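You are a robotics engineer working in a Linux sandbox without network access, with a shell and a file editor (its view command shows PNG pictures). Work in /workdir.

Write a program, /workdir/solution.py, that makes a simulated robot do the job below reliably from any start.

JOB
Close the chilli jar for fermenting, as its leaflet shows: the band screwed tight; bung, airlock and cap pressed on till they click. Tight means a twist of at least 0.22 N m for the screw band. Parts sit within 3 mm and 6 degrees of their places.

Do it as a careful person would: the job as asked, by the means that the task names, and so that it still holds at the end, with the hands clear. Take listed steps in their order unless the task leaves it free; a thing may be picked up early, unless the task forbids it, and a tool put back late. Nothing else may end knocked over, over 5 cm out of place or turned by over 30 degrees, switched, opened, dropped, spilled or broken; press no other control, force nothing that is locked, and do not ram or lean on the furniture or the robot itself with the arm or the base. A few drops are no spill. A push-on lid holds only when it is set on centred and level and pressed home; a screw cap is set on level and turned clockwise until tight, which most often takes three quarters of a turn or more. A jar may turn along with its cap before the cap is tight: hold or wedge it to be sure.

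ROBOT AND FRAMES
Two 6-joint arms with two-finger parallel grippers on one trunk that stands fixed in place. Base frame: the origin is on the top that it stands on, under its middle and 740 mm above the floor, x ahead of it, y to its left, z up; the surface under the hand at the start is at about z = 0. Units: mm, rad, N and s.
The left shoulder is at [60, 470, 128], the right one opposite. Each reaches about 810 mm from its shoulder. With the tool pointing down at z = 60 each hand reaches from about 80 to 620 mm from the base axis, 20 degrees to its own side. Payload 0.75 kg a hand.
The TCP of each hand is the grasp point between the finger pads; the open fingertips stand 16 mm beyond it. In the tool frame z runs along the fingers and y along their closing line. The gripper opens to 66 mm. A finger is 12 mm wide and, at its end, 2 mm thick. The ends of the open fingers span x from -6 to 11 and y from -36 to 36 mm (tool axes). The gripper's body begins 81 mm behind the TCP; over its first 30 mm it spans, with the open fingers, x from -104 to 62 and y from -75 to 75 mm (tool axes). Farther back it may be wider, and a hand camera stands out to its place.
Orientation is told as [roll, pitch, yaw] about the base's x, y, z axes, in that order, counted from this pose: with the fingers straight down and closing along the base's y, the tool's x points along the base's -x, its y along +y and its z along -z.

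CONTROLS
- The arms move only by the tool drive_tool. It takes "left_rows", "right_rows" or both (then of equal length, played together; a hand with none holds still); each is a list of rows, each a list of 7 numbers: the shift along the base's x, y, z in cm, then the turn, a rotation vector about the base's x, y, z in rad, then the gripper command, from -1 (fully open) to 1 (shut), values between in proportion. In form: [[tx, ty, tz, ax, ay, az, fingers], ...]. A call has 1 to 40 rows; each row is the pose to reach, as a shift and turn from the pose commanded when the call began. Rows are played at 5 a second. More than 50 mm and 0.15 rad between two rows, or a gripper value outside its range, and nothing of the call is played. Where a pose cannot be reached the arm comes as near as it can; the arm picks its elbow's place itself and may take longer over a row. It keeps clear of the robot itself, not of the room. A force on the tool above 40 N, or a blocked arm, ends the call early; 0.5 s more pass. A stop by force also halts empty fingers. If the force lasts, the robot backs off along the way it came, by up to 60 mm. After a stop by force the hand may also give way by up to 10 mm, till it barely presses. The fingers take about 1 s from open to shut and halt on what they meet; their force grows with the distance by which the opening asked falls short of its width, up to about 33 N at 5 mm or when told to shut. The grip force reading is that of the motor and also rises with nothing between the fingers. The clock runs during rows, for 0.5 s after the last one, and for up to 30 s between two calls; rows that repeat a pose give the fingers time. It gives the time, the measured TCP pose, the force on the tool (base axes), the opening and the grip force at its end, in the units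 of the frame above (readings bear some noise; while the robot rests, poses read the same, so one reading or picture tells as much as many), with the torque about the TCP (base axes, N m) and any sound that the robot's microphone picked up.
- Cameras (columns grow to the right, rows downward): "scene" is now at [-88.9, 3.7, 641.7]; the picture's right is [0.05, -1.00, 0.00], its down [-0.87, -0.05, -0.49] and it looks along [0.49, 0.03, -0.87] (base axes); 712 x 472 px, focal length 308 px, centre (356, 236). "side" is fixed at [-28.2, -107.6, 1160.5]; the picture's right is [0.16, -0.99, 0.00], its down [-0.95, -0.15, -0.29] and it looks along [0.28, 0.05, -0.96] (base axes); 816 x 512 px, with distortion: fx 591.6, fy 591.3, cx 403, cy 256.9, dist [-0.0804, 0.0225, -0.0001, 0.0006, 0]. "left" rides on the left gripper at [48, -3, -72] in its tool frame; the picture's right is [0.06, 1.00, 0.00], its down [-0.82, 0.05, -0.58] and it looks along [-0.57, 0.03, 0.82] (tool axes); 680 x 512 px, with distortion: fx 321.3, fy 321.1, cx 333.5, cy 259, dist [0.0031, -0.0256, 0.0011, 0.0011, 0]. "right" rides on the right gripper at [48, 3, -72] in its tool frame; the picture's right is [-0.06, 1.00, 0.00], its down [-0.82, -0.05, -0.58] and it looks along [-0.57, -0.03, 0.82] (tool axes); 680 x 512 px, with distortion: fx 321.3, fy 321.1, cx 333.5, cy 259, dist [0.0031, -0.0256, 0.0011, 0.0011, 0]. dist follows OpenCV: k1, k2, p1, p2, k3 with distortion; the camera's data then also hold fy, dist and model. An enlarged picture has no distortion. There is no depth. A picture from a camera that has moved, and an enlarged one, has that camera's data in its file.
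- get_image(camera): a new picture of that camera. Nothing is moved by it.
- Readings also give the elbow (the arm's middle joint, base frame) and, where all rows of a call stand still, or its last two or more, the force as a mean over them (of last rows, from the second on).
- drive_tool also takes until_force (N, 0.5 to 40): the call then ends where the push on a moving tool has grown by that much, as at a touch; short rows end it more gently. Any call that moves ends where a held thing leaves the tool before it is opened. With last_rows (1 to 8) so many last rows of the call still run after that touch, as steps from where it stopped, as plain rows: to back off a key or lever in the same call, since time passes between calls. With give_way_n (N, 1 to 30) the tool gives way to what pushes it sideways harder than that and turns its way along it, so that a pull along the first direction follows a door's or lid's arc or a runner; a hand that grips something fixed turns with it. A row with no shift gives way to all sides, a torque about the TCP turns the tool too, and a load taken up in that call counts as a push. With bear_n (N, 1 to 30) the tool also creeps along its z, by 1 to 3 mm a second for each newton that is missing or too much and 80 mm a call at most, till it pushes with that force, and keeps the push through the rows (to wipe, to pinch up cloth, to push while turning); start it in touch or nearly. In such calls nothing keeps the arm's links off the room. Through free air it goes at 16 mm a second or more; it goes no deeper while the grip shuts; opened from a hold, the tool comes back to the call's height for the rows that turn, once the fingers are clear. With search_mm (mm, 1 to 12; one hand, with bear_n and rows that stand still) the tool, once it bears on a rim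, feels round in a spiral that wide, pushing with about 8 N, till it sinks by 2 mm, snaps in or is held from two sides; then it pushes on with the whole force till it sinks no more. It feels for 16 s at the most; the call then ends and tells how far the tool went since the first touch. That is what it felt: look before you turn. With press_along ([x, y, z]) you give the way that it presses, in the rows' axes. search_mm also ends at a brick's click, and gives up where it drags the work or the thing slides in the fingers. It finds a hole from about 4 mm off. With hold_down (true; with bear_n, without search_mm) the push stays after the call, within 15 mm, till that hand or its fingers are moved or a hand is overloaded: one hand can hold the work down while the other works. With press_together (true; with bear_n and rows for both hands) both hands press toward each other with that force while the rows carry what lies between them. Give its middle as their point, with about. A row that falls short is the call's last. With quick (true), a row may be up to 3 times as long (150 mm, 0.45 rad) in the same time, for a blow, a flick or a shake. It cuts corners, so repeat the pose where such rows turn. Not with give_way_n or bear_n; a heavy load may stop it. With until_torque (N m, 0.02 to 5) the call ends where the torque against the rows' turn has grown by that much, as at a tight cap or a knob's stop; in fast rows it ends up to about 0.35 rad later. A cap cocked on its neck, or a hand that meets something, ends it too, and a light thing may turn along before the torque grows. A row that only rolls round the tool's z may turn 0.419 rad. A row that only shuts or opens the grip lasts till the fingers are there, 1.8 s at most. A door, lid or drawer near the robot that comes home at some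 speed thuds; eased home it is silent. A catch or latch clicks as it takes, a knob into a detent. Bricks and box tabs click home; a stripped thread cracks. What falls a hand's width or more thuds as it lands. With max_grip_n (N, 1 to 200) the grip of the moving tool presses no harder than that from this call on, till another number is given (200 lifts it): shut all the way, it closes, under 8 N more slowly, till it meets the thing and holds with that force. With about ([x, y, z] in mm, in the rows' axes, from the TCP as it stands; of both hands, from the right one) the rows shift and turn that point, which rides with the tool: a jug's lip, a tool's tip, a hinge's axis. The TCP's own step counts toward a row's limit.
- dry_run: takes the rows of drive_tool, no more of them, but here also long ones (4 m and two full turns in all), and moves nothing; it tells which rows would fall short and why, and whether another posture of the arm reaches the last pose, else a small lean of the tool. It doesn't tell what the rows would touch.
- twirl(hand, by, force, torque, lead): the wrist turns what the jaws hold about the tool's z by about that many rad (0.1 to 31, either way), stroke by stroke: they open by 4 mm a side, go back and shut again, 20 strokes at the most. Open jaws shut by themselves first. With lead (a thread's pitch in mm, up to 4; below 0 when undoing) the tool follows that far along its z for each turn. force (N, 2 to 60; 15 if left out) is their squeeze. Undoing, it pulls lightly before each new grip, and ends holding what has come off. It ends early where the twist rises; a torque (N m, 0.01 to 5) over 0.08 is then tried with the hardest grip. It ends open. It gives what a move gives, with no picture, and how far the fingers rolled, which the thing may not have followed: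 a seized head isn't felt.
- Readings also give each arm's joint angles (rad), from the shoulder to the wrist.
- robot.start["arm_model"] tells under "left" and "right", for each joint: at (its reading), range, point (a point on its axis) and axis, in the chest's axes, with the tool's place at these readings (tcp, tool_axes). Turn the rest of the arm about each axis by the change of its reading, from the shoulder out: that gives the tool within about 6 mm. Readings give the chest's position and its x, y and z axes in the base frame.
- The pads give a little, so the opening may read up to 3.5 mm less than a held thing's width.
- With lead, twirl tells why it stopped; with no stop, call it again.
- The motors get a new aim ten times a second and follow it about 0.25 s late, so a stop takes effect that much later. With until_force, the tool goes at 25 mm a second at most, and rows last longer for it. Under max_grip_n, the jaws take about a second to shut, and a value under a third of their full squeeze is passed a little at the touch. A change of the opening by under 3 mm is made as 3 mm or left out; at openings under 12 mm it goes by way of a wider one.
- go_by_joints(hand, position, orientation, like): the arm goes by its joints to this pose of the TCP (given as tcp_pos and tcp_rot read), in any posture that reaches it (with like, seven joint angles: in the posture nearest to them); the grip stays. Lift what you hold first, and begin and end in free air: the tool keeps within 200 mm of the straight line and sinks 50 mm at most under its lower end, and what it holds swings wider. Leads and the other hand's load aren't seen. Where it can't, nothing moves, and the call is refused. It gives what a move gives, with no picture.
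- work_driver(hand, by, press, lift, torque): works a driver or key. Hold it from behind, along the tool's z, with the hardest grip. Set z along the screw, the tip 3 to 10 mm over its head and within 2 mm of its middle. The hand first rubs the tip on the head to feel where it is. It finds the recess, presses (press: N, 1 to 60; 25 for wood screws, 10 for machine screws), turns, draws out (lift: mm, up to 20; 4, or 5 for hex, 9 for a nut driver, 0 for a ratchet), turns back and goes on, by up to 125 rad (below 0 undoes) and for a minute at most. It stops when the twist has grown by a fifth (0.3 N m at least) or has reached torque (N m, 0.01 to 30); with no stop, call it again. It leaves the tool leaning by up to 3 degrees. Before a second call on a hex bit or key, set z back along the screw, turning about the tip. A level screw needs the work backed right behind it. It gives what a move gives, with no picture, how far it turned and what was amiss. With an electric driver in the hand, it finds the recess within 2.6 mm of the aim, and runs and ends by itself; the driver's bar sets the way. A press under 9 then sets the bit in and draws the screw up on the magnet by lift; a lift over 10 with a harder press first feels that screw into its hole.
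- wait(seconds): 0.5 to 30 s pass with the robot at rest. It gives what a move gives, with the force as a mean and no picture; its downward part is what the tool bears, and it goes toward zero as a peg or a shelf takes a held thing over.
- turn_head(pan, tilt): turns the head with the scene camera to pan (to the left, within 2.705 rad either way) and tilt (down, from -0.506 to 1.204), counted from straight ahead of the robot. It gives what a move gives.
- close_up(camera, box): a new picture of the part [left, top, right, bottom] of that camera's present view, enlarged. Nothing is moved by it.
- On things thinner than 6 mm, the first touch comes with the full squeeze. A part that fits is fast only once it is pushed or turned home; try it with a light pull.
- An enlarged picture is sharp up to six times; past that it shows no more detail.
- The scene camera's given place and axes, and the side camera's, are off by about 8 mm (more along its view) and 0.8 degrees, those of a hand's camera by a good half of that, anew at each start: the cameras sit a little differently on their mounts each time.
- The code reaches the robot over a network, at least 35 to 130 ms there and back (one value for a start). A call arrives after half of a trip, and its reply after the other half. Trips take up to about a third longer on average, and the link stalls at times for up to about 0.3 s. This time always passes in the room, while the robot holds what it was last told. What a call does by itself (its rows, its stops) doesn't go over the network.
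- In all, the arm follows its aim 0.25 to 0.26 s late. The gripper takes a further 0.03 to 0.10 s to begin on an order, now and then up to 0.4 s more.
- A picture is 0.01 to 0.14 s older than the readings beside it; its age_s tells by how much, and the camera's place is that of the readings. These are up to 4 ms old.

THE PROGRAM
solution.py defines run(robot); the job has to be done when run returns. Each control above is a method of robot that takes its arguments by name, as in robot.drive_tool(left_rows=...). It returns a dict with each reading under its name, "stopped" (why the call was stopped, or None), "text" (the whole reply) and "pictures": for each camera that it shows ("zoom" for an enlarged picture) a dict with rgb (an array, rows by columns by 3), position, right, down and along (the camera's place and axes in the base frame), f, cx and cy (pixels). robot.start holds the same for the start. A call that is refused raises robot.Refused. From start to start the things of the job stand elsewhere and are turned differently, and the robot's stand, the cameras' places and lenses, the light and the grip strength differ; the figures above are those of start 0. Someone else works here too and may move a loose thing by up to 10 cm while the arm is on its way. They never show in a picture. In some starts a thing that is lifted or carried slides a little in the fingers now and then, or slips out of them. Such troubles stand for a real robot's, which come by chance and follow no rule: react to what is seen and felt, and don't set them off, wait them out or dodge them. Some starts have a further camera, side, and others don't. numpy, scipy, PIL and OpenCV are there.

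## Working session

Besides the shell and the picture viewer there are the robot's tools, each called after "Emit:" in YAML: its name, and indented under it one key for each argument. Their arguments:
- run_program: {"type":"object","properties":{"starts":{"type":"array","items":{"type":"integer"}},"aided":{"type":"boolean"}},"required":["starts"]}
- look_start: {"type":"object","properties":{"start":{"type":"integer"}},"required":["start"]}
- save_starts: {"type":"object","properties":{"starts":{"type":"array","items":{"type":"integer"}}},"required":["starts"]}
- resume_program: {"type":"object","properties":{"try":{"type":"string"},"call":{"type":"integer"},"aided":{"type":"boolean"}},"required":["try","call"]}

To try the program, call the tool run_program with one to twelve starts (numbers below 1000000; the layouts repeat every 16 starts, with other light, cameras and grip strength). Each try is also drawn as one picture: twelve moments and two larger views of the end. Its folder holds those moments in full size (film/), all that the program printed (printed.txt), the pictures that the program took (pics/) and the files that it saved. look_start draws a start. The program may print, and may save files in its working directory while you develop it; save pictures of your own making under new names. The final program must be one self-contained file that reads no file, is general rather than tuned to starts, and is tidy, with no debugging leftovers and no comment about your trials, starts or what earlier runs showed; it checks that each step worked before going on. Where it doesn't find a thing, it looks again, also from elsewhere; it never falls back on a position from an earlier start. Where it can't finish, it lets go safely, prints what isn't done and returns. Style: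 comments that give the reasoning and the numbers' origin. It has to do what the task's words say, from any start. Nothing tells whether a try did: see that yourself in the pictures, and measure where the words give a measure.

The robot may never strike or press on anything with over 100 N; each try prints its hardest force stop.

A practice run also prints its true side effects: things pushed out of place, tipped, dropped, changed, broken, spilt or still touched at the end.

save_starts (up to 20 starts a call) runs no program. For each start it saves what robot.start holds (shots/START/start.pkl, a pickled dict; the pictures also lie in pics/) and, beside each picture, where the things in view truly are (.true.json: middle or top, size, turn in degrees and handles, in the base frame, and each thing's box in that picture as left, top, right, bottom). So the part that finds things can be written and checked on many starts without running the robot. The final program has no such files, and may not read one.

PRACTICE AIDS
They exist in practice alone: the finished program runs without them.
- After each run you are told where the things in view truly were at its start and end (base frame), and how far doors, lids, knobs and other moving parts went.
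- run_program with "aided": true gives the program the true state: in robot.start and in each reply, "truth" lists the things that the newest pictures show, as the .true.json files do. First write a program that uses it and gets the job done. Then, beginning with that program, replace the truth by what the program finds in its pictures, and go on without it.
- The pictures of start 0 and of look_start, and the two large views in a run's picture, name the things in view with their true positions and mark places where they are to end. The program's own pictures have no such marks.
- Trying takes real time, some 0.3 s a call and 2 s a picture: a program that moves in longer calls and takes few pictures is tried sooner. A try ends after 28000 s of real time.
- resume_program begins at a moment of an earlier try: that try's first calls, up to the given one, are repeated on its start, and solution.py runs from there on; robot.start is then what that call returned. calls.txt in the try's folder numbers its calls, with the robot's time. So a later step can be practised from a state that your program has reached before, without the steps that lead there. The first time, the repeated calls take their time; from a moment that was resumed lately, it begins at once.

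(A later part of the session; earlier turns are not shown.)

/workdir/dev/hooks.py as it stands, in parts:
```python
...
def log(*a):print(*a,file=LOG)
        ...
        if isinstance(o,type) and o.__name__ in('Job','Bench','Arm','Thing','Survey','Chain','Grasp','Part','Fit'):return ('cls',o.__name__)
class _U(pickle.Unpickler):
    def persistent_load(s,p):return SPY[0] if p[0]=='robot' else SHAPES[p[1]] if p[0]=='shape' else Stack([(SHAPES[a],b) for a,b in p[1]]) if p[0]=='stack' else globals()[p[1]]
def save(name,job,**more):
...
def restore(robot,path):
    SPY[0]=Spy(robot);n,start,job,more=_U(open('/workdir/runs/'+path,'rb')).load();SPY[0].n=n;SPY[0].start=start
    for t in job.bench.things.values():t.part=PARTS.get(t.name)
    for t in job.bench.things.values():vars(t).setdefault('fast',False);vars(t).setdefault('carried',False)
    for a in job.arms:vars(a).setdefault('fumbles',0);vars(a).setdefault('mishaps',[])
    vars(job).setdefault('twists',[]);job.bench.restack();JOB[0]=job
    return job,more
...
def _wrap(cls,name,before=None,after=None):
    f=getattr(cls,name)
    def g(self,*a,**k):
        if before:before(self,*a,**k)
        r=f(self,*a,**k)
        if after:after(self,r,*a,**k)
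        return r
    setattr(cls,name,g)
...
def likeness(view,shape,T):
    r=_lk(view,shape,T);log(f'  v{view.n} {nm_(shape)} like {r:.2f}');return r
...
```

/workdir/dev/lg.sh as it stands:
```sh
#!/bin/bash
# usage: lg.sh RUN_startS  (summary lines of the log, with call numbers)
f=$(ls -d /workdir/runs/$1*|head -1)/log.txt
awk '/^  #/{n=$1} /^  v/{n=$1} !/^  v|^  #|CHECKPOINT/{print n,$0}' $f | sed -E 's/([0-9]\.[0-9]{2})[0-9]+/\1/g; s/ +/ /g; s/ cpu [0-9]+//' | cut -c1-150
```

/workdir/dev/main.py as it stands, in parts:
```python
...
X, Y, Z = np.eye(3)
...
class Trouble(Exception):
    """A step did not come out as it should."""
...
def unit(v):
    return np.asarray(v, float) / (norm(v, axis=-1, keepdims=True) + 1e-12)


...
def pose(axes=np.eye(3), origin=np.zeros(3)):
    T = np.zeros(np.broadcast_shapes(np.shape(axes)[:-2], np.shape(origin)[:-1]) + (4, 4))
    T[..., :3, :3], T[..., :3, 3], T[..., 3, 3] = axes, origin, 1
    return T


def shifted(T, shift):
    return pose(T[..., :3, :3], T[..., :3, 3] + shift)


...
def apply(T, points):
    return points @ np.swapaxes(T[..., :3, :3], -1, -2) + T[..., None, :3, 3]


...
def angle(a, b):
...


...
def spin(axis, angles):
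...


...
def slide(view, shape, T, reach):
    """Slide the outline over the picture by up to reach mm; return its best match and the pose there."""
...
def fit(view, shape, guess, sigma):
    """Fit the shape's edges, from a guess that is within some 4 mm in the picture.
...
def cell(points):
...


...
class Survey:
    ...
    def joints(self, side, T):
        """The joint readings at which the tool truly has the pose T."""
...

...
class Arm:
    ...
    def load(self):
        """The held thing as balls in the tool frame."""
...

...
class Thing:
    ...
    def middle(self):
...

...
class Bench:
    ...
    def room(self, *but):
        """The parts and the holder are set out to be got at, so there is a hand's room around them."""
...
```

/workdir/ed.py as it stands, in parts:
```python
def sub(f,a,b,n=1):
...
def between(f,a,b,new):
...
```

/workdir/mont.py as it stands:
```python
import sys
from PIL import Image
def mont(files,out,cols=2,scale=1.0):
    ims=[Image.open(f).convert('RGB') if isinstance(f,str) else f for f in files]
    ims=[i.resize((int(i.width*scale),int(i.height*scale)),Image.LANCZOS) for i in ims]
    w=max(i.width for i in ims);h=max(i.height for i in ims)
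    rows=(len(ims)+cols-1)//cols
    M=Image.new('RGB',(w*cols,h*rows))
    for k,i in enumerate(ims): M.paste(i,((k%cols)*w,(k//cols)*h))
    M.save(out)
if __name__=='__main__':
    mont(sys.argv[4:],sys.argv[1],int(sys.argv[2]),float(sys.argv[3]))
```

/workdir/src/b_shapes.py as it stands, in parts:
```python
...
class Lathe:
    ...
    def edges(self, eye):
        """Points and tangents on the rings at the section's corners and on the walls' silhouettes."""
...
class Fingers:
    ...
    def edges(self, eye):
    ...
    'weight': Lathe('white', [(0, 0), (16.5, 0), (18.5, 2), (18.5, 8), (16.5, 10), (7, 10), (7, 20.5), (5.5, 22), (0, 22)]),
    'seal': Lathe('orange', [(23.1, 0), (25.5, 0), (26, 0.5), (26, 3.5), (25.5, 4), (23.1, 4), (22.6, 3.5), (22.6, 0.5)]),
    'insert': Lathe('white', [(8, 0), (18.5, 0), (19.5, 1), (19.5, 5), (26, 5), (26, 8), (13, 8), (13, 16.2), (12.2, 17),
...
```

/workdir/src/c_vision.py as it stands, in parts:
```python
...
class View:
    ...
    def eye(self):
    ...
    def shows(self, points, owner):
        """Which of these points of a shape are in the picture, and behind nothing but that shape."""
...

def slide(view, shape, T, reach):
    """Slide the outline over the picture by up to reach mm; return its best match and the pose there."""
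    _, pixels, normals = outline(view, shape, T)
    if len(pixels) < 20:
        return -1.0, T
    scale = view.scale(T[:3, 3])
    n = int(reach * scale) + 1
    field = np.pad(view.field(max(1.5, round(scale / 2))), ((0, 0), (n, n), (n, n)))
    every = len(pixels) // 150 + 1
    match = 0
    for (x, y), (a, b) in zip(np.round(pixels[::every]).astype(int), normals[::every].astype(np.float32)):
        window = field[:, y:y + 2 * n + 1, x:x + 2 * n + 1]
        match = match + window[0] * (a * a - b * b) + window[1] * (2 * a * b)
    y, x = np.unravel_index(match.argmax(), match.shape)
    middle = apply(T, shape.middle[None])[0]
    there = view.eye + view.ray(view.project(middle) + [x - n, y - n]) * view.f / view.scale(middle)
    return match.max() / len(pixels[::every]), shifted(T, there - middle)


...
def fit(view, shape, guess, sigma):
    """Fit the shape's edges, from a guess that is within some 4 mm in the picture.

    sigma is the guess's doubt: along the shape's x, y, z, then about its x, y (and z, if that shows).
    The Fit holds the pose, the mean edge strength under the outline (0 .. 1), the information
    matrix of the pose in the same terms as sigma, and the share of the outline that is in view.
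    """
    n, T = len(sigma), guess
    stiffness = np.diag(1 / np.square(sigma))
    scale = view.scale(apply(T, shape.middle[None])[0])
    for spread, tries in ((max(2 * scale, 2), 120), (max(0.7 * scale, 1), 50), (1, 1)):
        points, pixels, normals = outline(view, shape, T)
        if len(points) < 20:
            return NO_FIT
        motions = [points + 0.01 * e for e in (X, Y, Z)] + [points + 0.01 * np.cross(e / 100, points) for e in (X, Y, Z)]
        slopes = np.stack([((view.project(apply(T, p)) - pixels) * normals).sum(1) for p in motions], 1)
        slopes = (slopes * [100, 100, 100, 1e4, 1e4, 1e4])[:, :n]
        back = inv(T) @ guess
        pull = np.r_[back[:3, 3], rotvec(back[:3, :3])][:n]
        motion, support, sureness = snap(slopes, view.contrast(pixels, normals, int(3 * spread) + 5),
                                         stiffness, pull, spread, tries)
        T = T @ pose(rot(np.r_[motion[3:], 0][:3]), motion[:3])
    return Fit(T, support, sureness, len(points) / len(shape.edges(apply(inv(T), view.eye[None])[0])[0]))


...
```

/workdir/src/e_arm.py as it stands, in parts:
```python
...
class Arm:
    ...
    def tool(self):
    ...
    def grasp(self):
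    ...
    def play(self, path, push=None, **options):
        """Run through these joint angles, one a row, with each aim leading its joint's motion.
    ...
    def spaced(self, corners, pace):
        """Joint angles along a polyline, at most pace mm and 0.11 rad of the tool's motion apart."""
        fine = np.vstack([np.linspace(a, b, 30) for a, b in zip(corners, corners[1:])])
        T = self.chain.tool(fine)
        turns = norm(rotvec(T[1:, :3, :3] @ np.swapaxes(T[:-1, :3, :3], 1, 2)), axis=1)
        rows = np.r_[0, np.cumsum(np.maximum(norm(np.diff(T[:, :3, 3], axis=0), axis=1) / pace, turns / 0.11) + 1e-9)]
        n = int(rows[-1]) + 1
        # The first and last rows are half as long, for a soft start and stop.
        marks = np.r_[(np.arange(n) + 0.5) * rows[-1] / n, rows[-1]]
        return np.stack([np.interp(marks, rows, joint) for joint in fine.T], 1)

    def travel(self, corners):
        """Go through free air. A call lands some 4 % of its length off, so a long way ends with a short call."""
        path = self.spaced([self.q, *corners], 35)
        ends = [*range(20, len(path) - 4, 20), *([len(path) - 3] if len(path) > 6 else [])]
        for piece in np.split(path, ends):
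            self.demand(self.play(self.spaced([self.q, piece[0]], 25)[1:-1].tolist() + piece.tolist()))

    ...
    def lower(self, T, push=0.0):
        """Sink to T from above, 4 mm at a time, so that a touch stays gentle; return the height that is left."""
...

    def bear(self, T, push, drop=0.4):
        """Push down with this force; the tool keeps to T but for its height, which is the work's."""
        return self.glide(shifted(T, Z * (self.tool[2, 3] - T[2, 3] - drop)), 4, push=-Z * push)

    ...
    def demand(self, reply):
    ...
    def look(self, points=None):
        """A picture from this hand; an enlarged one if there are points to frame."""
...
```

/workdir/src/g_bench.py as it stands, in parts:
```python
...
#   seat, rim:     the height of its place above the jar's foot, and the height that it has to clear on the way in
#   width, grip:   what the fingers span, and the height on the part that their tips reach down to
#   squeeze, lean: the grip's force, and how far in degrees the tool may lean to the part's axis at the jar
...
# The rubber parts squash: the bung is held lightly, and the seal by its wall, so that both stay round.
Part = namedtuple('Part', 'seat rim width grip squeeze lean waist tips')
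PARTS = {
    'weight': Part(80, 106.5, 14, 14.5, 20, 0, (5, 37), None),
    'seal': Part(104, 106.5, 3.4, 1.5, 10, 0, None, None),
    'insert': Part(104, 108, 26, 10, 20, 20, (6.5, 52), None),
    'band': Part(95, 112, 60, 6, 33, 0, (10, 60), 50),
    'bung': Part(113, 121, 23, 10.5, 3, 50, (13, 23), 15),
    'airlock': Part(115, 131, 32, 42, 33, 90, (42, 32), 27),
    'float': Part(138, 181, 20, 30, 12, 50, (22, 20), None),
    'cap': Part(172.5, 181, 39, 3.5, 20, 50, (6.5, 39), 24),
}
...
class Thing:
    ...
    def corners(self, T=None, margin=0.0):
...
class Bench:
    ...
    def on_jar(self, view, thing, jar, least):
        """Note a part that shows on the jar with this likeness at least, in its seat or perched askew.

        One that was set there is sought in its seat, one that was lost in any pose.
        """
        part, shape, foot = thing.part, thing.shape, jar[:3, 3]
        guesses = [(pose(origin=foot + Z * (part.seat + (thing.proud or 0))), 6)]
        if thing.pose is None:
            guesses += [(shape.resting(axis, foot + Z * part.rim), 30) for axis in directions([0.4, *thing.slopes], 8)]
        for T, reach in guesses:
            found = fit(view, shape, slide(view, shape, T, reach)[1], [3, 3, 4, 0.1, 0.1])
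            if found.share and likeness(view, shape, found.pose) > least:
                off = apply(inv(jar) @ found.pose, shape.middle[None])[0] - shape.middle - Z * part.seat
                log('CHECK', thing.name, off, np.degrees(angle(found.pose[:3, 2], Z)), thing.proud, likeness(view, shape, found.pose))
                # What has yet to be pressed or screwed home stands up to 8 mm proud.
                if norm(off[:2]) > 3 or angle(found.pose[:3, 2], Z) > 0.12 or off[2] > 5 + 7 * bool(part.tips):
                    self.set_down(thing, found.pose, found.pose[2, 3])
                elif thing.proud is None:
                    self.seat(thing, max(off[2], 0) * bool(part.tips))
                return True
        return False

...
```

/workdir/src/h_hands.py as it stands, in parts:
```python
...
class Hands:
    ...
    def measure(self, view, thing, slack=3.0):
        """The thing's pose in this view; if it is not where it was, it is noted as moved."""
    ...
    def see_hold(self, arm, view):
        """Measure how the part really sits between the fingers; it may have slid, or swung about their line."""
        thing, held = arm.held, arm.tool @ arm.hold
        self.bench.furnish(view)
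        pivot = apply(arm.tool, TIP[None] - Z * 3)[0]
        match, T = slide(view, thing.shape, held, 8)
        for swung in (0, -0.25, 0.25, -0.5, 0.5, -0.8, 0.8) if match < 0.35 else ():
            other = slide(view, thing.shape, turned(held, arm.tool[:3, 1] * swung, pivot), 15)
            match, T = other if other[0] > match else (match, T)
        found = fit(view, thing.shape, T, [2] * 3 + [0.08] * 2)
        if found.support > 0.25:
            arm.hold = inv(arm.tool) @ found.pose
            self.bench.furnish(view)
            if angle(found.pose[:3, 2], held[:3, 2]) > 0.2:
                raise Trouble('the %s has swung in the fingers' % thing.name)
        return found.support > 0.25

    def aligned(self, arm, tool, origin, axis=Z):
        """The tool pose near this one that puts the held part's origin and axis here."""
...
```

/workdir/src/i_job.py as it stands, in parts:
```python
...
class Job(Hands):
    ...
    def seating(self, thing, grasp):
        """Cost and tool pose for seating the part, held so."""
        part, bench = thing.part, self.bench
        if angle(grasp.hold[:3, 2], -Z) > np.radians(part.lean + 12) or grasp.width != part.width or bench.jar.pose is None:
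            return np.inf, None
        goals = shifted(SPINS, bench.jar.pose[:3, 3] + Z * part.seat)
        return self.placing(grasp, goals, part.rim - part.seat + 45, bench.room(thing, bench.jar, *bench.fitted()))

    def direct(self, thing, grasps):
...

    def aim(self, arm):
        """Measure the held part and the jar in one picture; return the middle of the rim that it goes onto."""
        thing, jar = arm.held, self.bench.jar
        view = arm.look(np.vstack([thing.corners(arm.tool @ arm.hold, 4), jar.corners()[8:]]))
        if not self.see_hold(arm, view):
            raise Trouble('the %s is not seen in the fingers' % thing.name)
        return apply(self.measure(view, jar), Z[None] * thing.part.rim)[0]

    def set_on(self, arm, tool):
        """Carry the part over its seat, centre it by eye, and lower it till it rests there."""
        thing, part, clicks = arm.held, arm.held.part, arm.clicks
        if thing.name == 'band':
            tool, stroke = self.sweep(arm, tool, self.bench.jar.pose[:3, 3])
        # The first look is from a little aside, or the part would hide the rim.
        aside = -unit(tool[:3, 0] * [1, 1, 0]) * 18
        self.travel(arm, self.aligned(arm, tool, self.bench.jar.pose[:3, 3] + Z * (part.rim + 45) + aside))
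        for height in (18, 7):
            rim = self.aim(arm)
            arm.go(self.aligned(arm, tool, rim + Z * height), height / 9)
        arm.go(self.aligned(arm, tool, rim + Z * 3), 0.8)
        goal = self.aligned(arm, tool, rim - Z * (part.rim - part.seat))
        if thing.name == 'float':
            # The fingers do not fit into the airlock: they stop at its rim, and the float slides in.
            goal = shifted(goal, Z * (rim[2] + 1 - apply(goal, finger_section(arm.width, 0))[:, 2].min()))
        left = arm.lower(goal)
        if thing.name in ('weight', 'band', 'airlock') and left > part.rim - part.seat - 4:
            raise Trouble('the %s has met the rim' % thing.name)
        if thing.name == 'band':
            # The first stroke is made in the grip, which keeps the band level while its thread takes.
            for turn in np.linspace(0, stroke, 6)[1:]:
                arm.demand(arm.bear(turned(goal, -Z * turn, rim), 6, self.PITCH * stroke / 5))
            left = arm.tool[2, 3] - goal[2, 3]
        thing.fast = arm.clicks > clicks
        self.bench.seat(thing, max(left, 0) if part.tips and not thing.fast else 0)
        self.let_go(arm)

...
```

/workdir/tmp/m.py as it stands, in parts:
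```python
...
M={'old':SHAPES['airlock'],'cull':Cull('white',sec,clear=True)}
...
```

View /workdir/tmp/a.png

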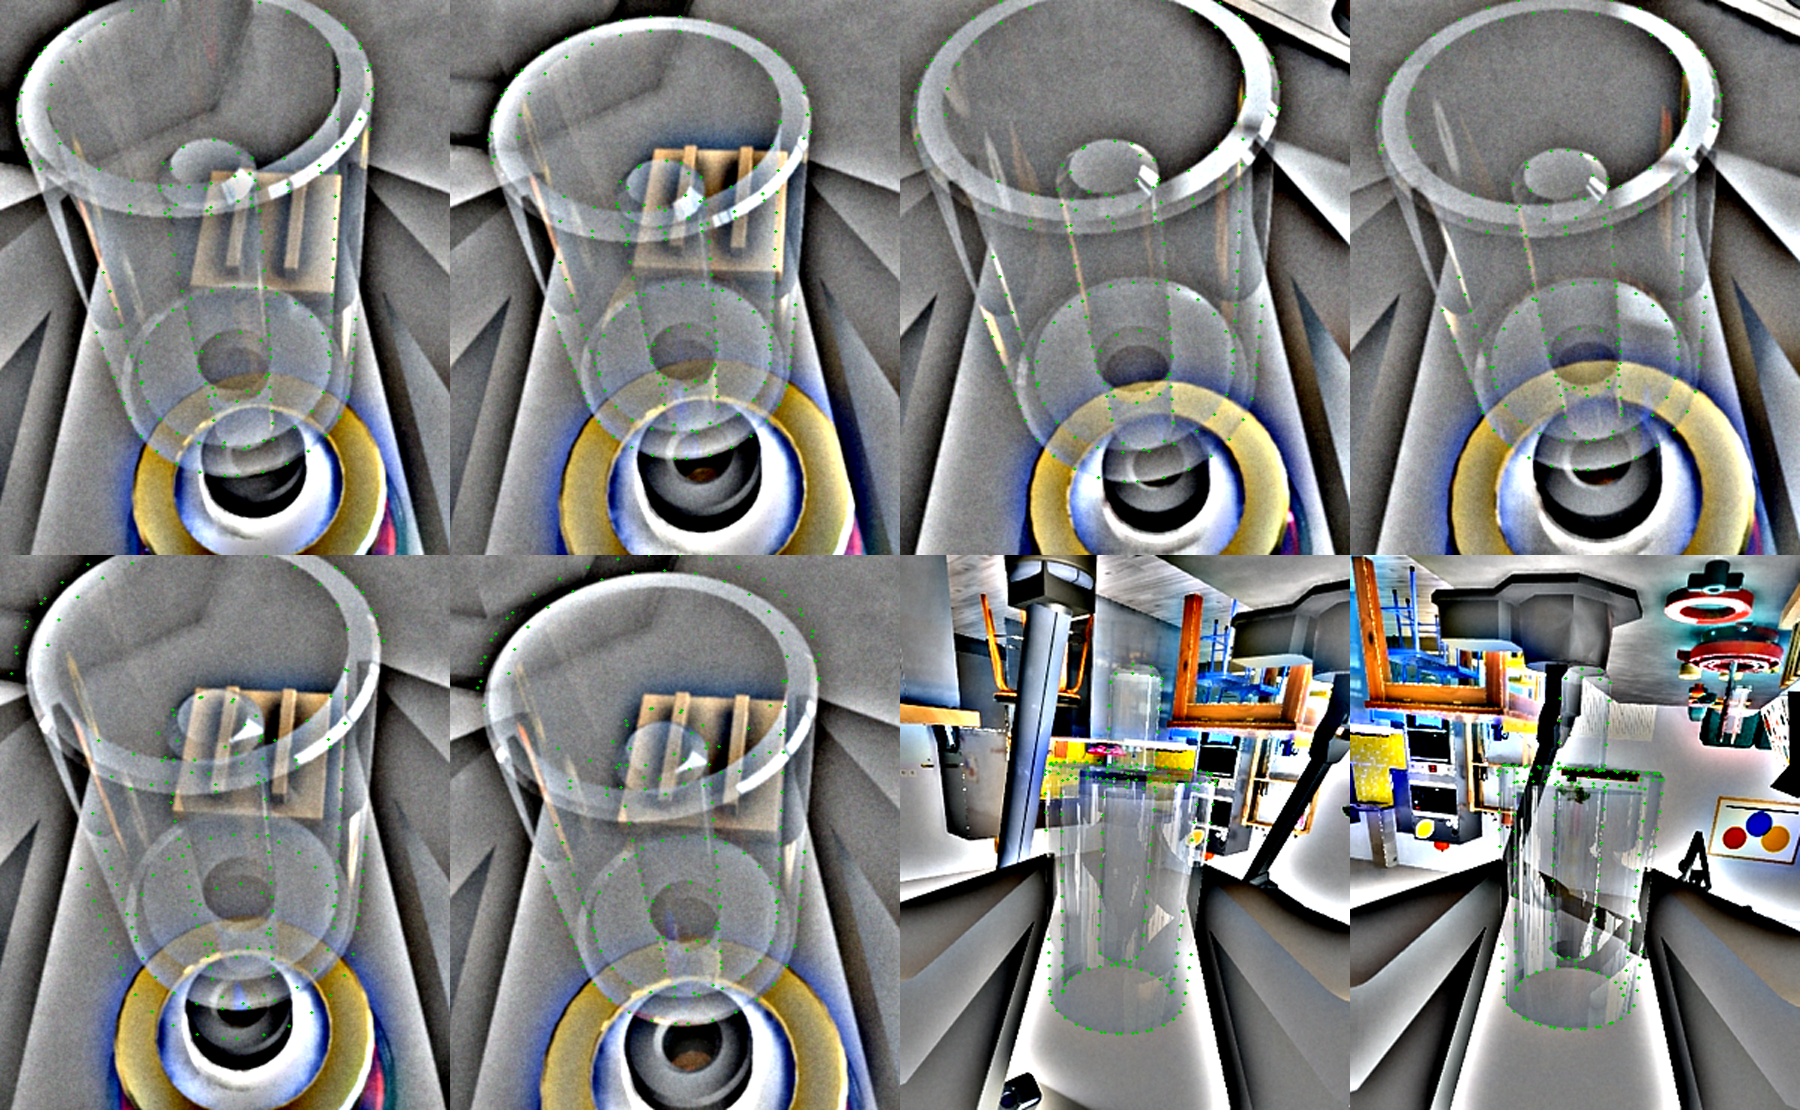

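```bash
cd /workdir && sed -n '1,/^M=/p' dev/r4.py > tmp/m.py && cat >> tmp/m.py <<'E'
G={'49':[617,619,629,632],'50':[570,572,591,593,613,616,636]}
for g,ns in G.items():
  vs=[load('runs/030_start'+g,n) for n in ns]
  ref=inv(vs[2].pose)@[f for k,f in vs[2].d['fits'] if k=='airlock'][0][0]
  for name,A in M.items():
    for v in vs:
        v.solids=[];T=v.pose@ref;t=time.time()
        sight=unit(apply(T,A.middle[None])[0]-v.eye)
        c=[slide(v,A,shifted(T,sight*d),8) for d in (0,-3,3,-6,6,-9,9)]
        m,T1=max(c,key=lambda e:e[0]);t=time.time()-t
        f=fit(v,A,T1,[2,2,2,.08,.08]);print(g,name,v.n,np.array([e[0] for e in c]),round(f.support,2),(inv(T)@f.pose)[:3,3],np.degrees((inv(T)@f.pose)[:2,2]),'%.2f'%t)
E
python3 tmp/m.py; cat dev/d8.py
```

```text
49 old 617 [0.64 0.4  0.39 0.36 0.45 0.28 0.39] 0.44 [ 0.59 -0.01 -0.14] [-0.11 -0.01] 0.05
49 old 619 [0.69 0.43 0.44 0.39 0.51 0.31 0.43] 0.48 [ 0.64 -0.01 -0.13] [-0.15 -0.01] 0.05
49 old 629 [0.69 0.4  0.42 0.36 0.46 0.32 0.42] 0.48 [ 0.57  0.02 -0.08] [-0.13 -0.08] 0.04
49 old 632 [0.7  0.42 0.45 0.36 0.51 0.31 0.45] 0.5 [ 0.63  0.01 -0.07] [-0.16 -0.08] 0.04
49 cull 617 [0.47 0.33 0.32 0.26 0.27 0.21 0.24] 0.32 [ 0.54  0.02 -0.13] [-0.07 -0.03] 0.01
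49 cull 619 [0.52 0.34 0.37 0.28 0.31 0.21 0.27] 0.36 [ 0.55  0.   -0.11] [-0.07 -0.01] 0.01
49 cull 629 [0.5  0.33 0.33 0.28 0.29 0.23 0.26] 0.34 [ 0.51  0.03 -0.06] [-0.07 -0.09] 0.01
49 cull 632 [0.52 0.35 0.39 0.29 0.3  0.22 0.27] 0.36 [ 0.56  0.01 -0.05] [-0.09 -0.07] 0.01
50 old 570 [0.55 0.62 0.54 0.45 0.45 0.35 0.43] 0.51 [0.91 0.36 2.11] [-1.24 -0.51] 0.04
50 old 572 [0.7  0.39 0.61 0.37 0.45 0.29 0.45] 0.55 [ 0.38  0.3  -1.09] [-0.1  -0.37] 0.04
50 old 591 [0.71 0.41 0.58 0.41 0.48 0.37 0.49] 0.51 [ 0.4   0.24 -1.3 ] [-0.23 -0.29] 0.04
50 old 593 [0.71 0.41 0.59 0.37 0.48 0.37 0.48] 0.51 [ 0.41  0.26 -1.26] [-0.23 -0.3 ] 0.04
50 old 613 [0.36 0.38 0.5  0.3  0.57 0.17 0.42] 0.55 [-1.65  0.36 -5.02] [ 1.78 -0.43] 0.04
50 old 616 [0.36 0.34 0.39 0.28 0.58 0.18 0.44] 0.55 [-1.67  0.38 -5.  ] [ 1.79 -0.43] 0.04
50 old 636 [0.33 0.34 0.42 0.19 0.49 0.17 0.39] 0.46 [-1.61  0.29 -5.22] [ 1.68 -0.38] 0.06
50 cull 570 [0.36 0.5  0.3  0.42 0.27 0.23 0.24] 0.4 [0.81 0.39 2.18] [-1.13 -0.53] 0.01
50 cull 572 [0.49 0.33 0.47 0.27 0.28 0.18 0.24] 0.41 [ 0.27  0.29 -1.05] [-0.01 -0.36] 0.01
50 cull 591 [0.52 0.43 0.45 0.29 0.36 0.23 0.29] 0.42 [ 0.37  0.25 -1.21] [-0.15 -0.3 ] 0.01
50 cull 593 [0.55 0.38 0.49 0.24 0.34 0.2  0.3 ] 0.4 [ 0.35  0.25 -1.19] [-0.14 -0.3 ] 0.01
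50 cull 613 [0.26 0.25 0.34 0.19 0.39 0.18 0.32] 0.42 [-1.74  0.36 -4.96] [ 1.88 -0.41] 0.01
50 cull 616 [0.27 0.21 0.35 0.18 0.4  0.16 0.31] 0.42 [-1.77  0.37 -4.97] [ 1.88 -0.42] 0.01
50 cull 636 [0.29 0.25 0.32 0.18 0.36 0.2  0.29] 0.34 [-1.67  0.29 -5.07] [ 1.82 -0.42] 0.01
from off import *
class R:pass
def mk(s):
    st=pickle.load(open(f'/workdir/shots/{s%16}/start.pkl','rb'));r=R();r.start=st;sides=('left','right')
    ch={k:Chain(st['arm_model'][k],np.array(st['chest position'])) for k in sides}
    sv=Survey(ch,{k:inv(tool_reading(st,k))@camera_pose(st['pictures'][k]) for k in sides})
    return Bench(sv,[Arm(r,k,sv) for k in sides])
if __name__=='__main__':
  for run in sorted(glob.glob('/workdir/runs/009*'))[int(sys.argv[1])::2]:
    s=int(run.split('start')[1]);T=truth(s);t0=time.time();b=mk(s)
    vs=[b.furnish(v) for v in(load(run,n) for n in numbers(run)[:16]) if v.camera=='scene' and v.f>500];out=[]
    b.find_holder(vs)
    b.recognise_all(vs)
    for th in b.things.values():
        t=T[LONG[th.name]]
        out.append(f"{th.name[:3]} "+('NONE' if th.pose is None else f"{norm(th.middle[:2]-t['centre'][:2]):.0f}"+(f" L{th.level:.0f}" if th.level else '')+('' if abs(np.degrees(angle(th.pose[:3,2],Z))-t['tilt'])<5 else ' FLIP')+('' if t['tilt']!=90 or th.pose[:2,2]@[np.cos(np.radians(t['yaw'])),np.sin(np.radians(t['yaw']))]<-.95 else ' DIR')))
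    print(s,f'{time.time()-t0:.0f}s',*out,'far',b.room().far,flush=True)
```

```bash
cd /workdir && cat > tmp/e.py <<'E'
from ed import *
sub('b_shapes.py',"[(23.1, 0), (25.5, 0), (26, 0.5), (26, 3.5), (25.5, 4), (23.1, 4), (22.6, 3.5), (22.6, 0.5)]","[(23.2, 0), (25.6, 0), (26.1, 0.5), (26.1, 3.5), (25.6, 4), (23.2, 4), (22.7, 3.5), (22.7, 0.5)]")
# share helper
sub('c_vision.py','''def slide(view, shape, T, reach):''','''def in_view(view, shape, T):
    """The share of the shape's outline that the view shows."""
    return view.shows(apply(T, shape.edges(apply(inv(T), view.eye[None])[0])[0]), shape).mean()


def slide(view, shape, T, reach):''')
sub('c_vision.py',"len(points) / len(shape.edges(apply(inv(T), view.eye[None])[0])[0]))","in_view(view, shape, T))")
# travel
sub('e_arm.py',"self.spaced([self.q, piece[0]], 25)[1:-1]","self.spaced([self.q, piece[0]], 25)[:-1]")
sub('e_arm.py',"0.11 rad of the tool","0.1 rad of the tool")
sub('e_arm.py',"turns / 0.11","turns / 0.1")
sub('e_arm.py','''    def bear(self, T, push, drop=0.4):''','''    def nestle(self, T, radius):
        """Circle twice about T under a light push, so that a part that rests on an edge slips in."""
        turns = np.linspace(0, 4 * np.pi, 19)[1:]
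        around = spin(Z, turns)[..., 0] * radius * np.minimum(np.minimum(turns, turns[-1] - turns) / 2, 1)[:, None]
        height = max(self.tool[2, 3] - T[2, 3] - 2, 0)
        self.demand(self.play(self.survey.joints(self.side, shifted(T, around + Z * height)), -Z * 2))

    def bear(self, T, push, drop=0.4):''')
# parts table
sub('g_bench.py',"""#   width, grip: ""","""#   loose:         how far above that place it comes to rest before it is pressed or screwed home
#   width, grip: """)
sub('g_bench.py',"'seat rim width grip","'seat rim loose width grip")
for n,a,l in (('weight','80, 106.5',0),('seal','104, 106.5',0),('insert','104, 108',0),('band','95, 112',5),('bung','113, 121',2.5),('airlock','115, 131',2),('float','138, 181',0),('cap','172.5, 181',2.5)):
    sub('g_bench.py',"'%s': Part(%s,"%(n,a),"'%s': Part(%s, %s,"%(n,a,l))
sub('g_bench.py',"""            if found.share and likeness(view, shape, found.pose) > least:""","""            # Over the red filling a colour may not stand out; the jar's own edges give a support of 0.4 at most.
            if found.share and (likeness(view, shape, found.pose) > least or found.support > 0.5):""")
# hold
between('h_hands.py',"        match, T = slide(view, thing.shape, held, 8)","        for swung in","""        # A slide along the line of sight changes only its size in the picture, so several depths are tried.
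        sight = unit(pivot - view.eye)
        match, T = max((slide(view, thing.shape, shifted(held, sight * depth), 8) for depth in range(-9, 10, 3)),
                       key=lambda each: each[0])
""")
# seating
sub('i_job.py',"""        if angle(grasp.hold[:3, 2], -Z) > np.radians(part.lean + 12) or grasp.width != part.width or bench.jar.pose is None:
            return np.inf, None
""","""        if angle(grasp.hold[:3, 2], -Z) > np.radians(part.lean + 12) or grasp.width != part.width or bench.jar.pose is None:
            return np.inf, None
        if grasp.hold[0, 2] < -0.45:  # the hand's camera would hang underneath, and not see the jar
            return np.inf, None
""")
between('i_job.py',"    def aim(self, arm):","    def set_on(",'''    def aim(self, arm, rim):
        """Measure the held part and the jar in one picture; return the middle of the rim that it goes onto."""
        thing, jar = arm.held, self.bench.jar
        view = arm.look(np.vstack([thing.corners(arm.tool @ arm.hold, 4), jar.corners()[8:]]))
        if not self.see_hold(arm, view):
            raise Trouble('the %s is not seen in the fingers' % thing.name)
        if in_view(view, jar.shape, jar.pose) < 0.27:  # the part hides it; the last measure stands
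            return rim
        return apply(self.measure(view, jar), Z[None] * thing.part.rim)[0]

''')
sub('i_job.py',"""        self.travel(arm, self.aligned(arm, tool, self.bench.jar.pose[:3, 3] + Z * (part.rim + 45) + aside))
        for height in (18, 7):
            rim = self.aim(arm)
""","""        self.travel(arm, self.aligned(arm, tool, self.bench.jar.pose[:3, 3] + Z * (part.rim + 45) + aside))
        rim = self.bench.jar.pose[:3, 3] + Z * part.rim
        for height in (18, 7):
            rim = self.aim(arm, rim)
""")
sub('i_job.py',"""        if thing.name in ('weight', 'band', 'airlock') and left > part.rim - part.seat - 4:
            raise Trouble""","""        # The arm is true to about 1 mm, the fits are closer. The soft seal may hang on the lip without being felt.
        for radius in (1.5, 2.5):
            if left > part.loose + 2 or (thing.name, radius) == ('seal', 1.5):
                arm.nestle(goal, radius)
                left = arm.lower(goal)
        if left > part.loose + 5:
            raise Trouble""")
E
PYTHONPATH=. python3 tmp/e.py; sed -i 's/_wrap(Job,.aim.,None,lambda j,r,a:/_wrap(Job,"aim",None,lambda j,r,a,_:/' dev/hooks.py; cat >> dev/hooks.py <<'E'
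_wrap(Arm,'nestle',None,lambda a,r,T,rad:log('NESTLE',rad,(a.tool-T)[:3,3].round(1)))
E
python3 build.py; dev/lg.sh 030_start55 | head -60
```

```text
v54 jar (array([241.6, -98.2, 0.1]), array([0., 0., 1.])) 0.0 True None False
v54 weight (array([397.7, 183.5, -0.1]), array([0., 0., 1.])) 0.0 True None False
v54 seal (array([275.9, 401.9, 16. ]), array([0., 0., 1.])) 16.0 True None False
v54 insert (array([396.8, 361.4, 0. ]), array([0., 0., 1.])) 0.0 True None False
v54 band (array([261.8, 68.5, -0.2]), array([0., 0., 1.])) 0.0 True None False
v54 bung (array([266.8, 153. , 0. ]), array([0., 0., 1.])) 0.0 True None False
v54 airlock (array([136.9, 109.4, 16. ]), array([ 0.99, -0.13, 0. ])) 0.0 True None False
v54 float (array([339.9, 151.9, 0.1]), array([0., 0., 1.])) 0.0 True None False
v54 cap (array([140.2, -12.5, 0. ]), array([0., 0., 1.])) 0.0 True None False
v54 STEP weight t 97.8
v54 PICK weight left cost 1.7 lean 0 at [398. 184. -0.] [0. 0. 1.] q [ 0.71 0.45 1.63 -0.01 1.09 -0.87]
#72 LOWER [ 1.1 -1.9 0.8]
#74 STEP weight t 125.6
#74 PUTDOWN weight [188. 34. 0.] [0. 0. 1.]
v79 HOLD weight True d [ 2.3 -0.6 0.7] tilt 0.5 w 12.9
#88 LOWER [-0.6 0.4 2.8]
#91 STEP weight t 150.4
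#91 PICK weight right cost 1.8 lean 0 at [188. 34. 0.] [0. 0. 1.] q [-1.33 0.69 1.19 -0.03 1.24 0.03]
#110 LOWER [-0.7 -0.4 -1.7]
#113 STEP weight t 183.7
#113 SETON weight q [-1.12 0.25 1.64 -0.03 1.23 -0.02]
v116 HOLD weight True d [-1.3 -0.8 -3.3] tilt 0.4 w 12.9
v116 AIM [241.2 -98. 106.6] mark [241.3 -98.1 0. ]
v118 HOLD weight True d [ 0.1 -0. -0.1] tilt 0.0 w 12.9
v118 AIM [241.3 -98. 106.6] mark [241.3 -98. 0. ]
#128 LOWER [-0.5 -0.5 0.5]
#131 STEP weight t 209.3
v134 CHECK weight [-0.06 -0.02 0.11] 0.23 0 0.53
v134 STEP seal t 212.1
v134 PICK seal left cost 6.0 lean 0 at [277. 401. 16.] [0. 0. 1.] q [ 0.21 -0.17 2.48 -0.01 0.86 -0.07]
#147 LOWER [-0.8 0.4 -0.7]
#149 STEP seal t 236.3
#149 PUTDOWN seal [194. 176. 0.] [0. 0. 1.]
v152 HOLD seal True d [ 0.3 -0.3 -0.8] tilt 1.1 w 3.3
#157 LOWER [0.7 0.7 0.5]
#160 STEP seal t 253.8
#160 PICK seal left cost 2.9 lean 0 at [194. 176. 0.] [0. 0. 1.] q [ 1.07 0.14 2.16 -0.01 0.87 0.01]
#171 LOWER [0.2 0.5 0.2]
#173 STEP seal t 272.8
#173 PUTDOWN seal [194. 176. 0.] [0. 0. 1.]
v176 HOLD seal True d [ 0.1 -0.3 -0.6] tilt 0.7 w 3.3
#182 LOWER [0.3 0.2 0.5]
#185 STEP seal t 290.0
#185 PICK seal left cost 2.9 lean 0 at [194. 176. 0.] [0. 0. 1.] q [ 1.07 0.14 2.16 -0.01 0.87 0.01]
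#195 LOWER [-0.3 -0.1 -0. ]
#197 STEP seal t 310.0
#197 PUTDOWN seal [194. 176. 0.] [0. 0. 1.]
#198 TROUBLE the seal has left the fingers
#200 STEP seal t 315.1
#200 FIND seal [195.81 174.32 0. ]
v203 FOUND seal [165. 160. 0.] [0. 0. 1.] 0.0
v203 PICK seal left cost 2.9 lean 0 at [165. 160. 0.] [0. 0. 1.] q [ 1.17 0.15 2.15 -0.01 0.88 0.11]
#223 LOWER [-0.2 -1.9 -0.3]
#225 STEP seal t 350.6
#225 PUTDOWN seal [194. 176. 0.] [0. 0. 1.]
v230 HOLD seal True d [ 0.7 -0.4 -0.5] tilt 0.5 w 3.3
#233 LOWER [-0.6 0.1 -0.3]
#236 STEP seal t 365.5
#236 PICK seal left cost 3.0 lean 0 at [194. 176. 0.] [0. 0. 1.] q [ 1.07 0.16 2.13 -0.01 0.88 -0.25]
#257 LOWER [-0.3 0.5 0.2]
```

```bash
cd /workdir && cat dev/d9.py | head -40; ls dev; python3 - <<'E'
import json
for s in range(16):
    t=json.load(open(f'/workdir/shots/{s}/pics/000_scene.true.json'))['things']
    print(s,' '.join(f"{x['name'].split()[-1][:4]}({x['centre'][0]:.0f},{x['centre'][1]:.0f})" for x in t))
print(t[0],[x for x in t if 'airlock'==x['name']])
E
```

```text
from off import *
names=list(PARTS)
def checks(run):
    last=None
    for l in open(run+'/log.txt'):
        m=re.match(r'  v(\d+)',l)
        if m:last=int(m[1])
        if l.startswith('CHECK '):yield l.split()[1],last
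for run in sys.argv[1:]:
  run=glob.glob('/workdir/runs/'+run+'*')[0];done=set()
  for nm,n in checks(run):
    if nm in done:continue
    done.add(nm);v=load(run,n);S=dict(v.d['solids']);k=names.index(nm)
    st=Stack([(SHAPES[a],S[a][2,3]) for a in names[:k+1]])
    v.solids=[(st if s is SHAPES['jar'] else s,T) for s,T in v.solids]
    jar=dict((a,f) for a,f in v.d['fits'])['jar'][0]
    out=[f'jar {likeness(v,st,jar):.2f}']
    for a in names[k:k+2]:
        sh=SHAPES[a]
        def matched(g,r):
            f=fit(v,sh,slide(v,sh,g,r)[1],[3,3,4,.1,.1])
            if not f.share:return 0,0,0
            return likeness(v,sh,f.pose),agreement(v,sh,f.pose)[1].mean(),f.support
        foot=S['jar'][:3,3]
        r=matched(pose(origin=foot+Z*PARTS[a].seat),6)
        r2=max(matched(sh.resting(ax,foot+Z*PARTS[a].rim),30) for ax in directions([.4,*Thing(a).slopes],8))
        out.append(f'{a} seat {np.array(r)} any {np.array(r2)}')
    print(n,*out,sep=' | ',flush=True)
__pycache__
a1.py
a2.py
a3.py
a4.py
a5.py
a6.py
d1.py
d10.py
d11.py
d2.py
d3.py
d4.py
d5.py
d6.py
d7.py
d8.py
d9.py
dl.py
f1.py
fake.py
g1.py
g2.py
geo.py
hooks.py
k1.py
k2.py
kin.py
lg.sh
lib.py
main.py
mv.py
off.py
old_job.txt
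p1.py
r1.py
r2.py
r3.py
r4.py
s1.py
shapes.py
t1.py
tr.sh
vis.py
x1.py
x10.py
x11.py
x2.py
x3.py
x4.py
x5.py
x6.py
x7.py
0 jar(244,145) weig(338,231) seal(140,297) inse(382,151) floa(292,-2) band(383,362) bung(447,-39) airl(201,-90) cap(203,41) stav(377,-425) leaf(614,255) stav(377,-387) stav(423,-425) stav(377,-349) stav(423,-387) hoop(255,-470)
1 jar(191,40) weig(412,370) seal(282,394) inse(314,305) floa(217,194) band(302,211) bung(261,273) airl(450,-103) cap(104,-121) rest(282,394) stav(377,-425) stav(377,-387) stav(423,-425) stav(377,-349) stav(423,-387) hoop(255,-470)
2 jar(246,176) weig(362,274) seal(210,343) inse(455,103) floa(269,91) band(339,375) bung(219,-53) airl(201,244) cap(283,-137) hold(370,-15) rest(210,343) leaf(609,279) stav(377,-349) leaf(586,-200) stav(423,-349) nut(260,-355)
3 jar(139,13) weig(346,130) seal(263,368) inse(80,149) floa(215,270) band(327,228) bung(284,205) airl(203,-61) cap(461,216) stav(377,-425) stav(377,-387) stav(423,-425) stav(377,-349) stav(423,-387) hoop(255,-470) rest(263,368)
4 jar(148,17) weig(295,137) seal(176,263) inse(405,222) floa(278,201) band(330,337) bung(176,95) airl(275,-110) cap(242,30) stav(377,-425) stav(377,-387) stav(423,-425) stav(377,-349) stav(423,-387) hoop(255,-470) stav(423,-349)
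5 jar(35,105) weig(353,254) seal(122,291) inse(293,39) floa(205,23) band(427,379) bung(196,-124) airl(433,212) cap(217,88) stav(377,-425) stav(377,-387) stav(423,-425) stav(377,-349) stav(423,-387) hoop(255,-470) stav(423,-349)
6 jar(230,118) weig(139,200) seal(312,313) inse(269,421) floa(360,144) band(127,309) bung(232,-9) airl(235,-63) cap(101,74) rest(312,313) stav(377,-375) leaf(559,313) stav(377,-337) stav(423,-375) hoop(255,-420) stav(423,-337)
7 jar(239,-95) weig(393,186) seal(271,403) inse(391,363) floa(335,154) band(258,71) bung(263,155) airl(166,107) cap(138,-10) hold(370,-15) rest(271,403) stav(377,-349) leaf(586,-200) stav(423,-349) nut(260,-355) leaf(644,286)
8 jar(121,-122) weig(175,152) seal(178,231) inse(93,104) floa(289,-26) band(341,257) bung(285,24) airl(336,142) cap(246,114) hold(370,-15) rest(178,231) leaf(586,-200) stav(377,-349) stav(423,-349) stav(377,-387) nut(260,-355)
9 jar(298,150) weig(214,81) seal(336,375) inse(181,213) floa(218,-13) band(413,235) bung(407,-128) airl(299,262) cap(176,-87) hold(370,-15) rest(336,375) leaf(636,280) stav(377,-349) leaf(586,-200) stav(423,-349) nut(260,-355)
10 jar(350,147) weig(265,463) seal(209,383) inse(376,298) floa(185,-26) band(467,322) bung(443,58) airl(267,187) cap(246,26) hold(370,-15) rest(209,383) leaf(586,-200) stav(377,-349) leaf(646,301) stav(423,-349) nut(260,-355)
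11 jar(218,196) weig(409,369) seal(240,331) inse(269,-47) floa(326,196) band(433,104) bung(458,37) airl(194,-101) cap(331,-235) rest(240,331) stav(377,-475) stav(377,-437) stav(377,-399) stav(423,-475) stav(423,-437) stav(423,-399)
12 jar(197,215) weig(415,395) seal(202,383) inse(311,129) floa(420,85) band(305,413) bung(437,241) airl(182,80) cap(229,-147) rest(202,383) stav(377,-425) stav(377,-387) stav(423,-425) stav(377,-349) stav(423,-387) hoop(255,-470)
13 jar(71,123) weig(358,136) seal(261,343) inse(341,240) floa(228,-112) band(140,230) bung(250,209) airl(196,110) cap(275,11) stav(377,-425) stav(377,-387) stav(423,-425) stav(377,-349) stav(423,-387) hoop(255,-470) stav(423,-349)
14 jar(177,111) weig(249,228) seal(339,400) inse(280,62) floa(122,25) band(336,212) bung(374,241) airl(452,278) cap(182,-176) stav(377,-425) stav(377,-387) stav(423,-425) stav(377,-349) stav(423,-387) hoop(255,-470) rest(339,400)
15 jar(216,168) weig(243,-101) seal(123,306) inse(391,140) floa(142,149) band(332,398) bung(345,-148) airl(457,-52) cap(339,-163) stav(377,-425) stav(377,-387) stav(423,-425) stav(377,-349) stav(423,-387) hoop(255,-470) stav(423,-349)
{'name': 'chilli jar', 'centre': [216.0, 168.0, 53.0], 'size': [76.0, 76.0, 106.0], 'yaw': 100.0, 'tilt': 0, 'foot_top_z': [0.0, 107.0], 'box': [342, 255, 382, 310]} [{'name': 'airlock', 'centre': [457.0, -52.0, 16.0], 'size': [32.0, 32.0, 66.0], 'yaw': -65.0, 'tilt': 90, 'foot_top_z': [0.0, 32.0], 'box': [478, 234, 511, 248]}]
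```

```bash
cd /workdir && cat > dev/ck.py <<'E'
# offline access to checkpoints
import sys,os;sys.path.insert(0,'/workdir/dev');sys.path.insert(0,'/workdir')
os.makedirs('/workdir/tmp/w_start0',exist_ok=True);os.chdir('/workdir/tmp/w_start0')
exec(open('/workdir/dev/main.py').read()+open('/workdir/dev/hooks.py').read())
class Dummy:
    start={'time':0};Refused=Exception
def ck(path):return restore(Dummy(),path)[0]
E
cat > tmp/m.py <<'E'
exec(open('/workdir/dev/ck.py').read())
ims=[]
for r in('030_start55/ck_149.pkl','030_start48/'+sorted(f for f in os.listdir('/workdir/runs/030_start48') if f.startswith('ck'))[0],'030_start50/ck_456.pkl','030_start53/'+sorted(f for f in os.listdir('/workdir/runs/030_start53') if f.startswith('ck'))[0]):
    j=ck(r);b=j.bench;im=np.dstack([b.bare*255]*3).astype(np.uint8).copy()
    for x,y,r,t in b.room().posts:
        i,k=cell(np.array([x,y,0]));cv2.circle(im,(int(k),int(i)),int(r/2),(255,0,0),1)
    ims.append(Image.fromarray(im[::-1,::-1].copy()))
from mont import mont;mont(ims,'/workdir/tmp/a.png',2,1.3)
E
python3 tmp/m.py
```

```text
Traceback (most recent call last):
  File "/workdir/tmp/m.py", line 4, in <module>
    j=ck(r);b=j.bench;im=np.dstack([b.bare*255]*3).astype(np.uint8).copy()
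  File "<string>", line 7, in ck
  File "<string>", line 1916, in restore
TypeError: Part.__new__() missing 1 required positional argument: 'tips'
```

View /workdir/tmp/a.png

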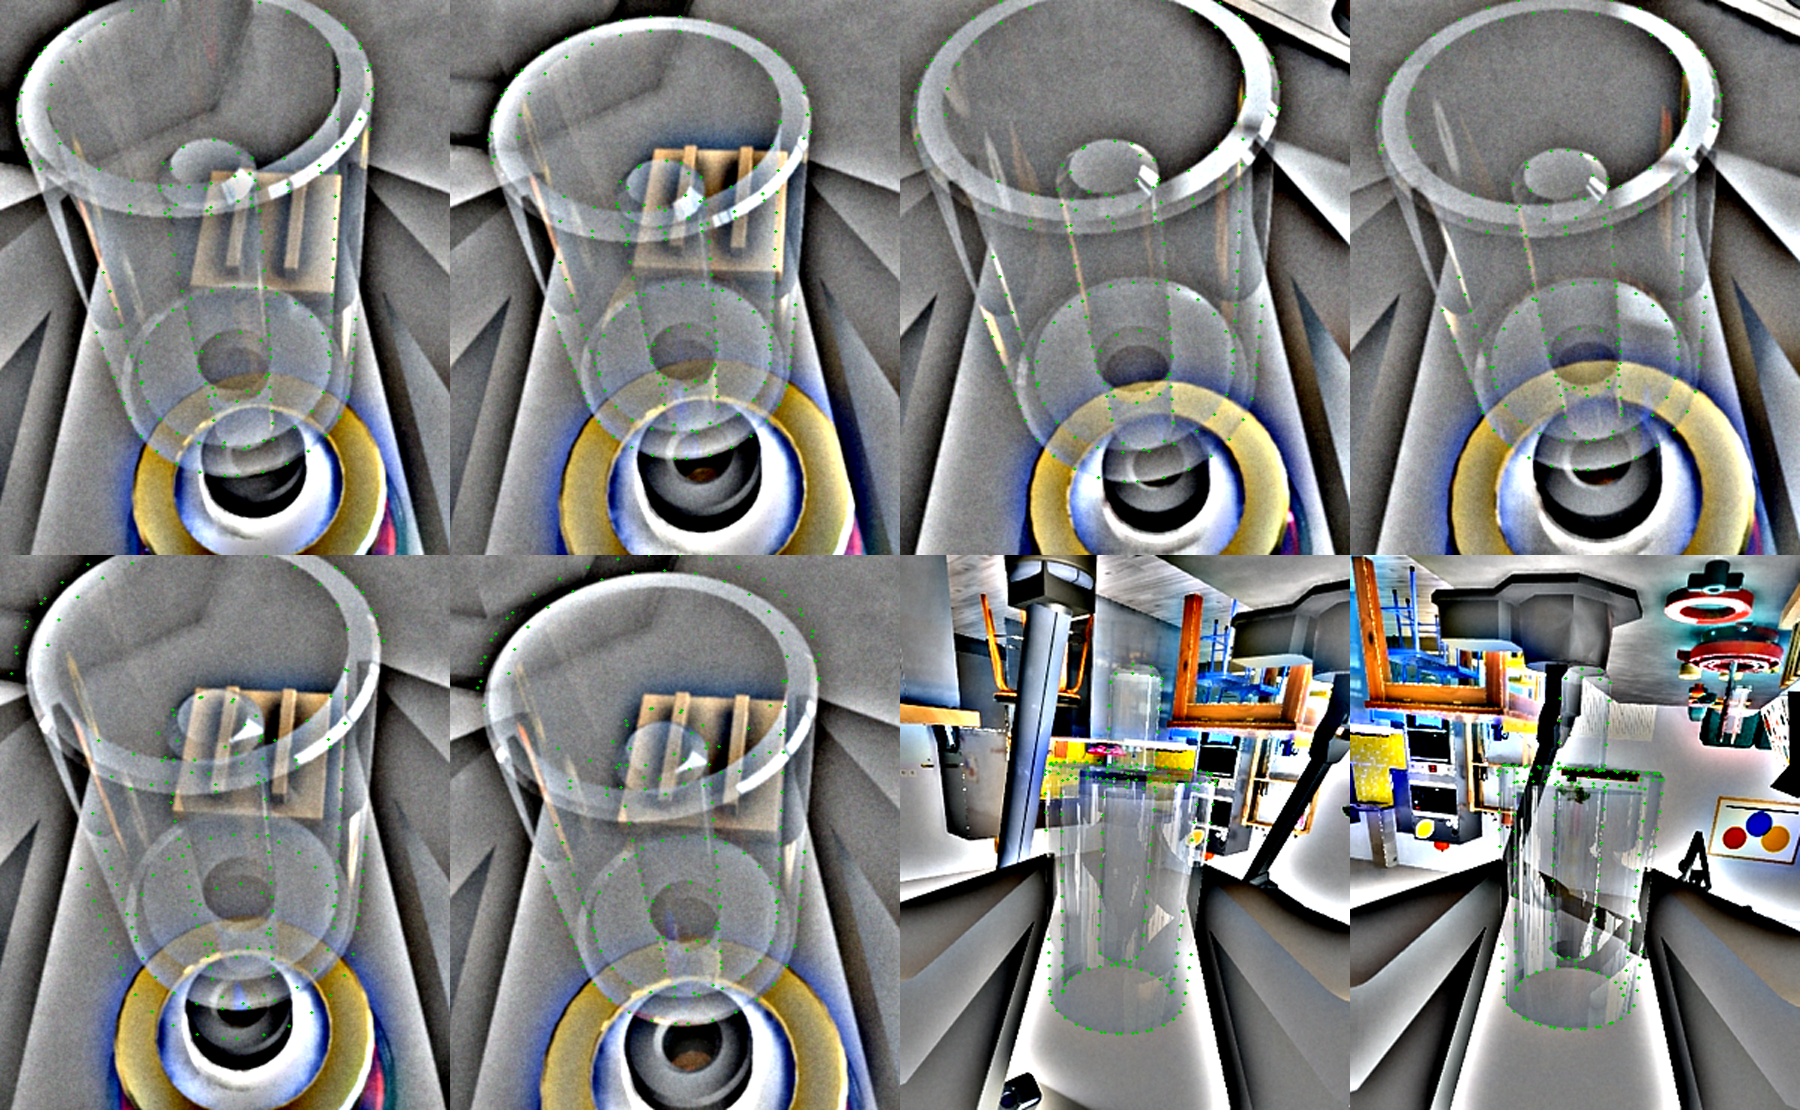

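```bash
cd /workdir && python3 - <<'E'
s=open('dev/hooks.py').read()
s=s.replace("class _U(pickle.Unpickler):","class _AnyPart(tuple):\n    def __new__(c,*a):return tuple.__new__(c,a)\nclass _U(pickle.Unpickler):").replace("if p[0]=='stack' else globals()[p[1]]","if p[0]=='stack' else _AnyPart if p[1]=='Part' else globals()[p[1]]")
open('dev/hooks.py','w').write(s)
E
python3 tmp/m.py
```

```text
(no output)
```

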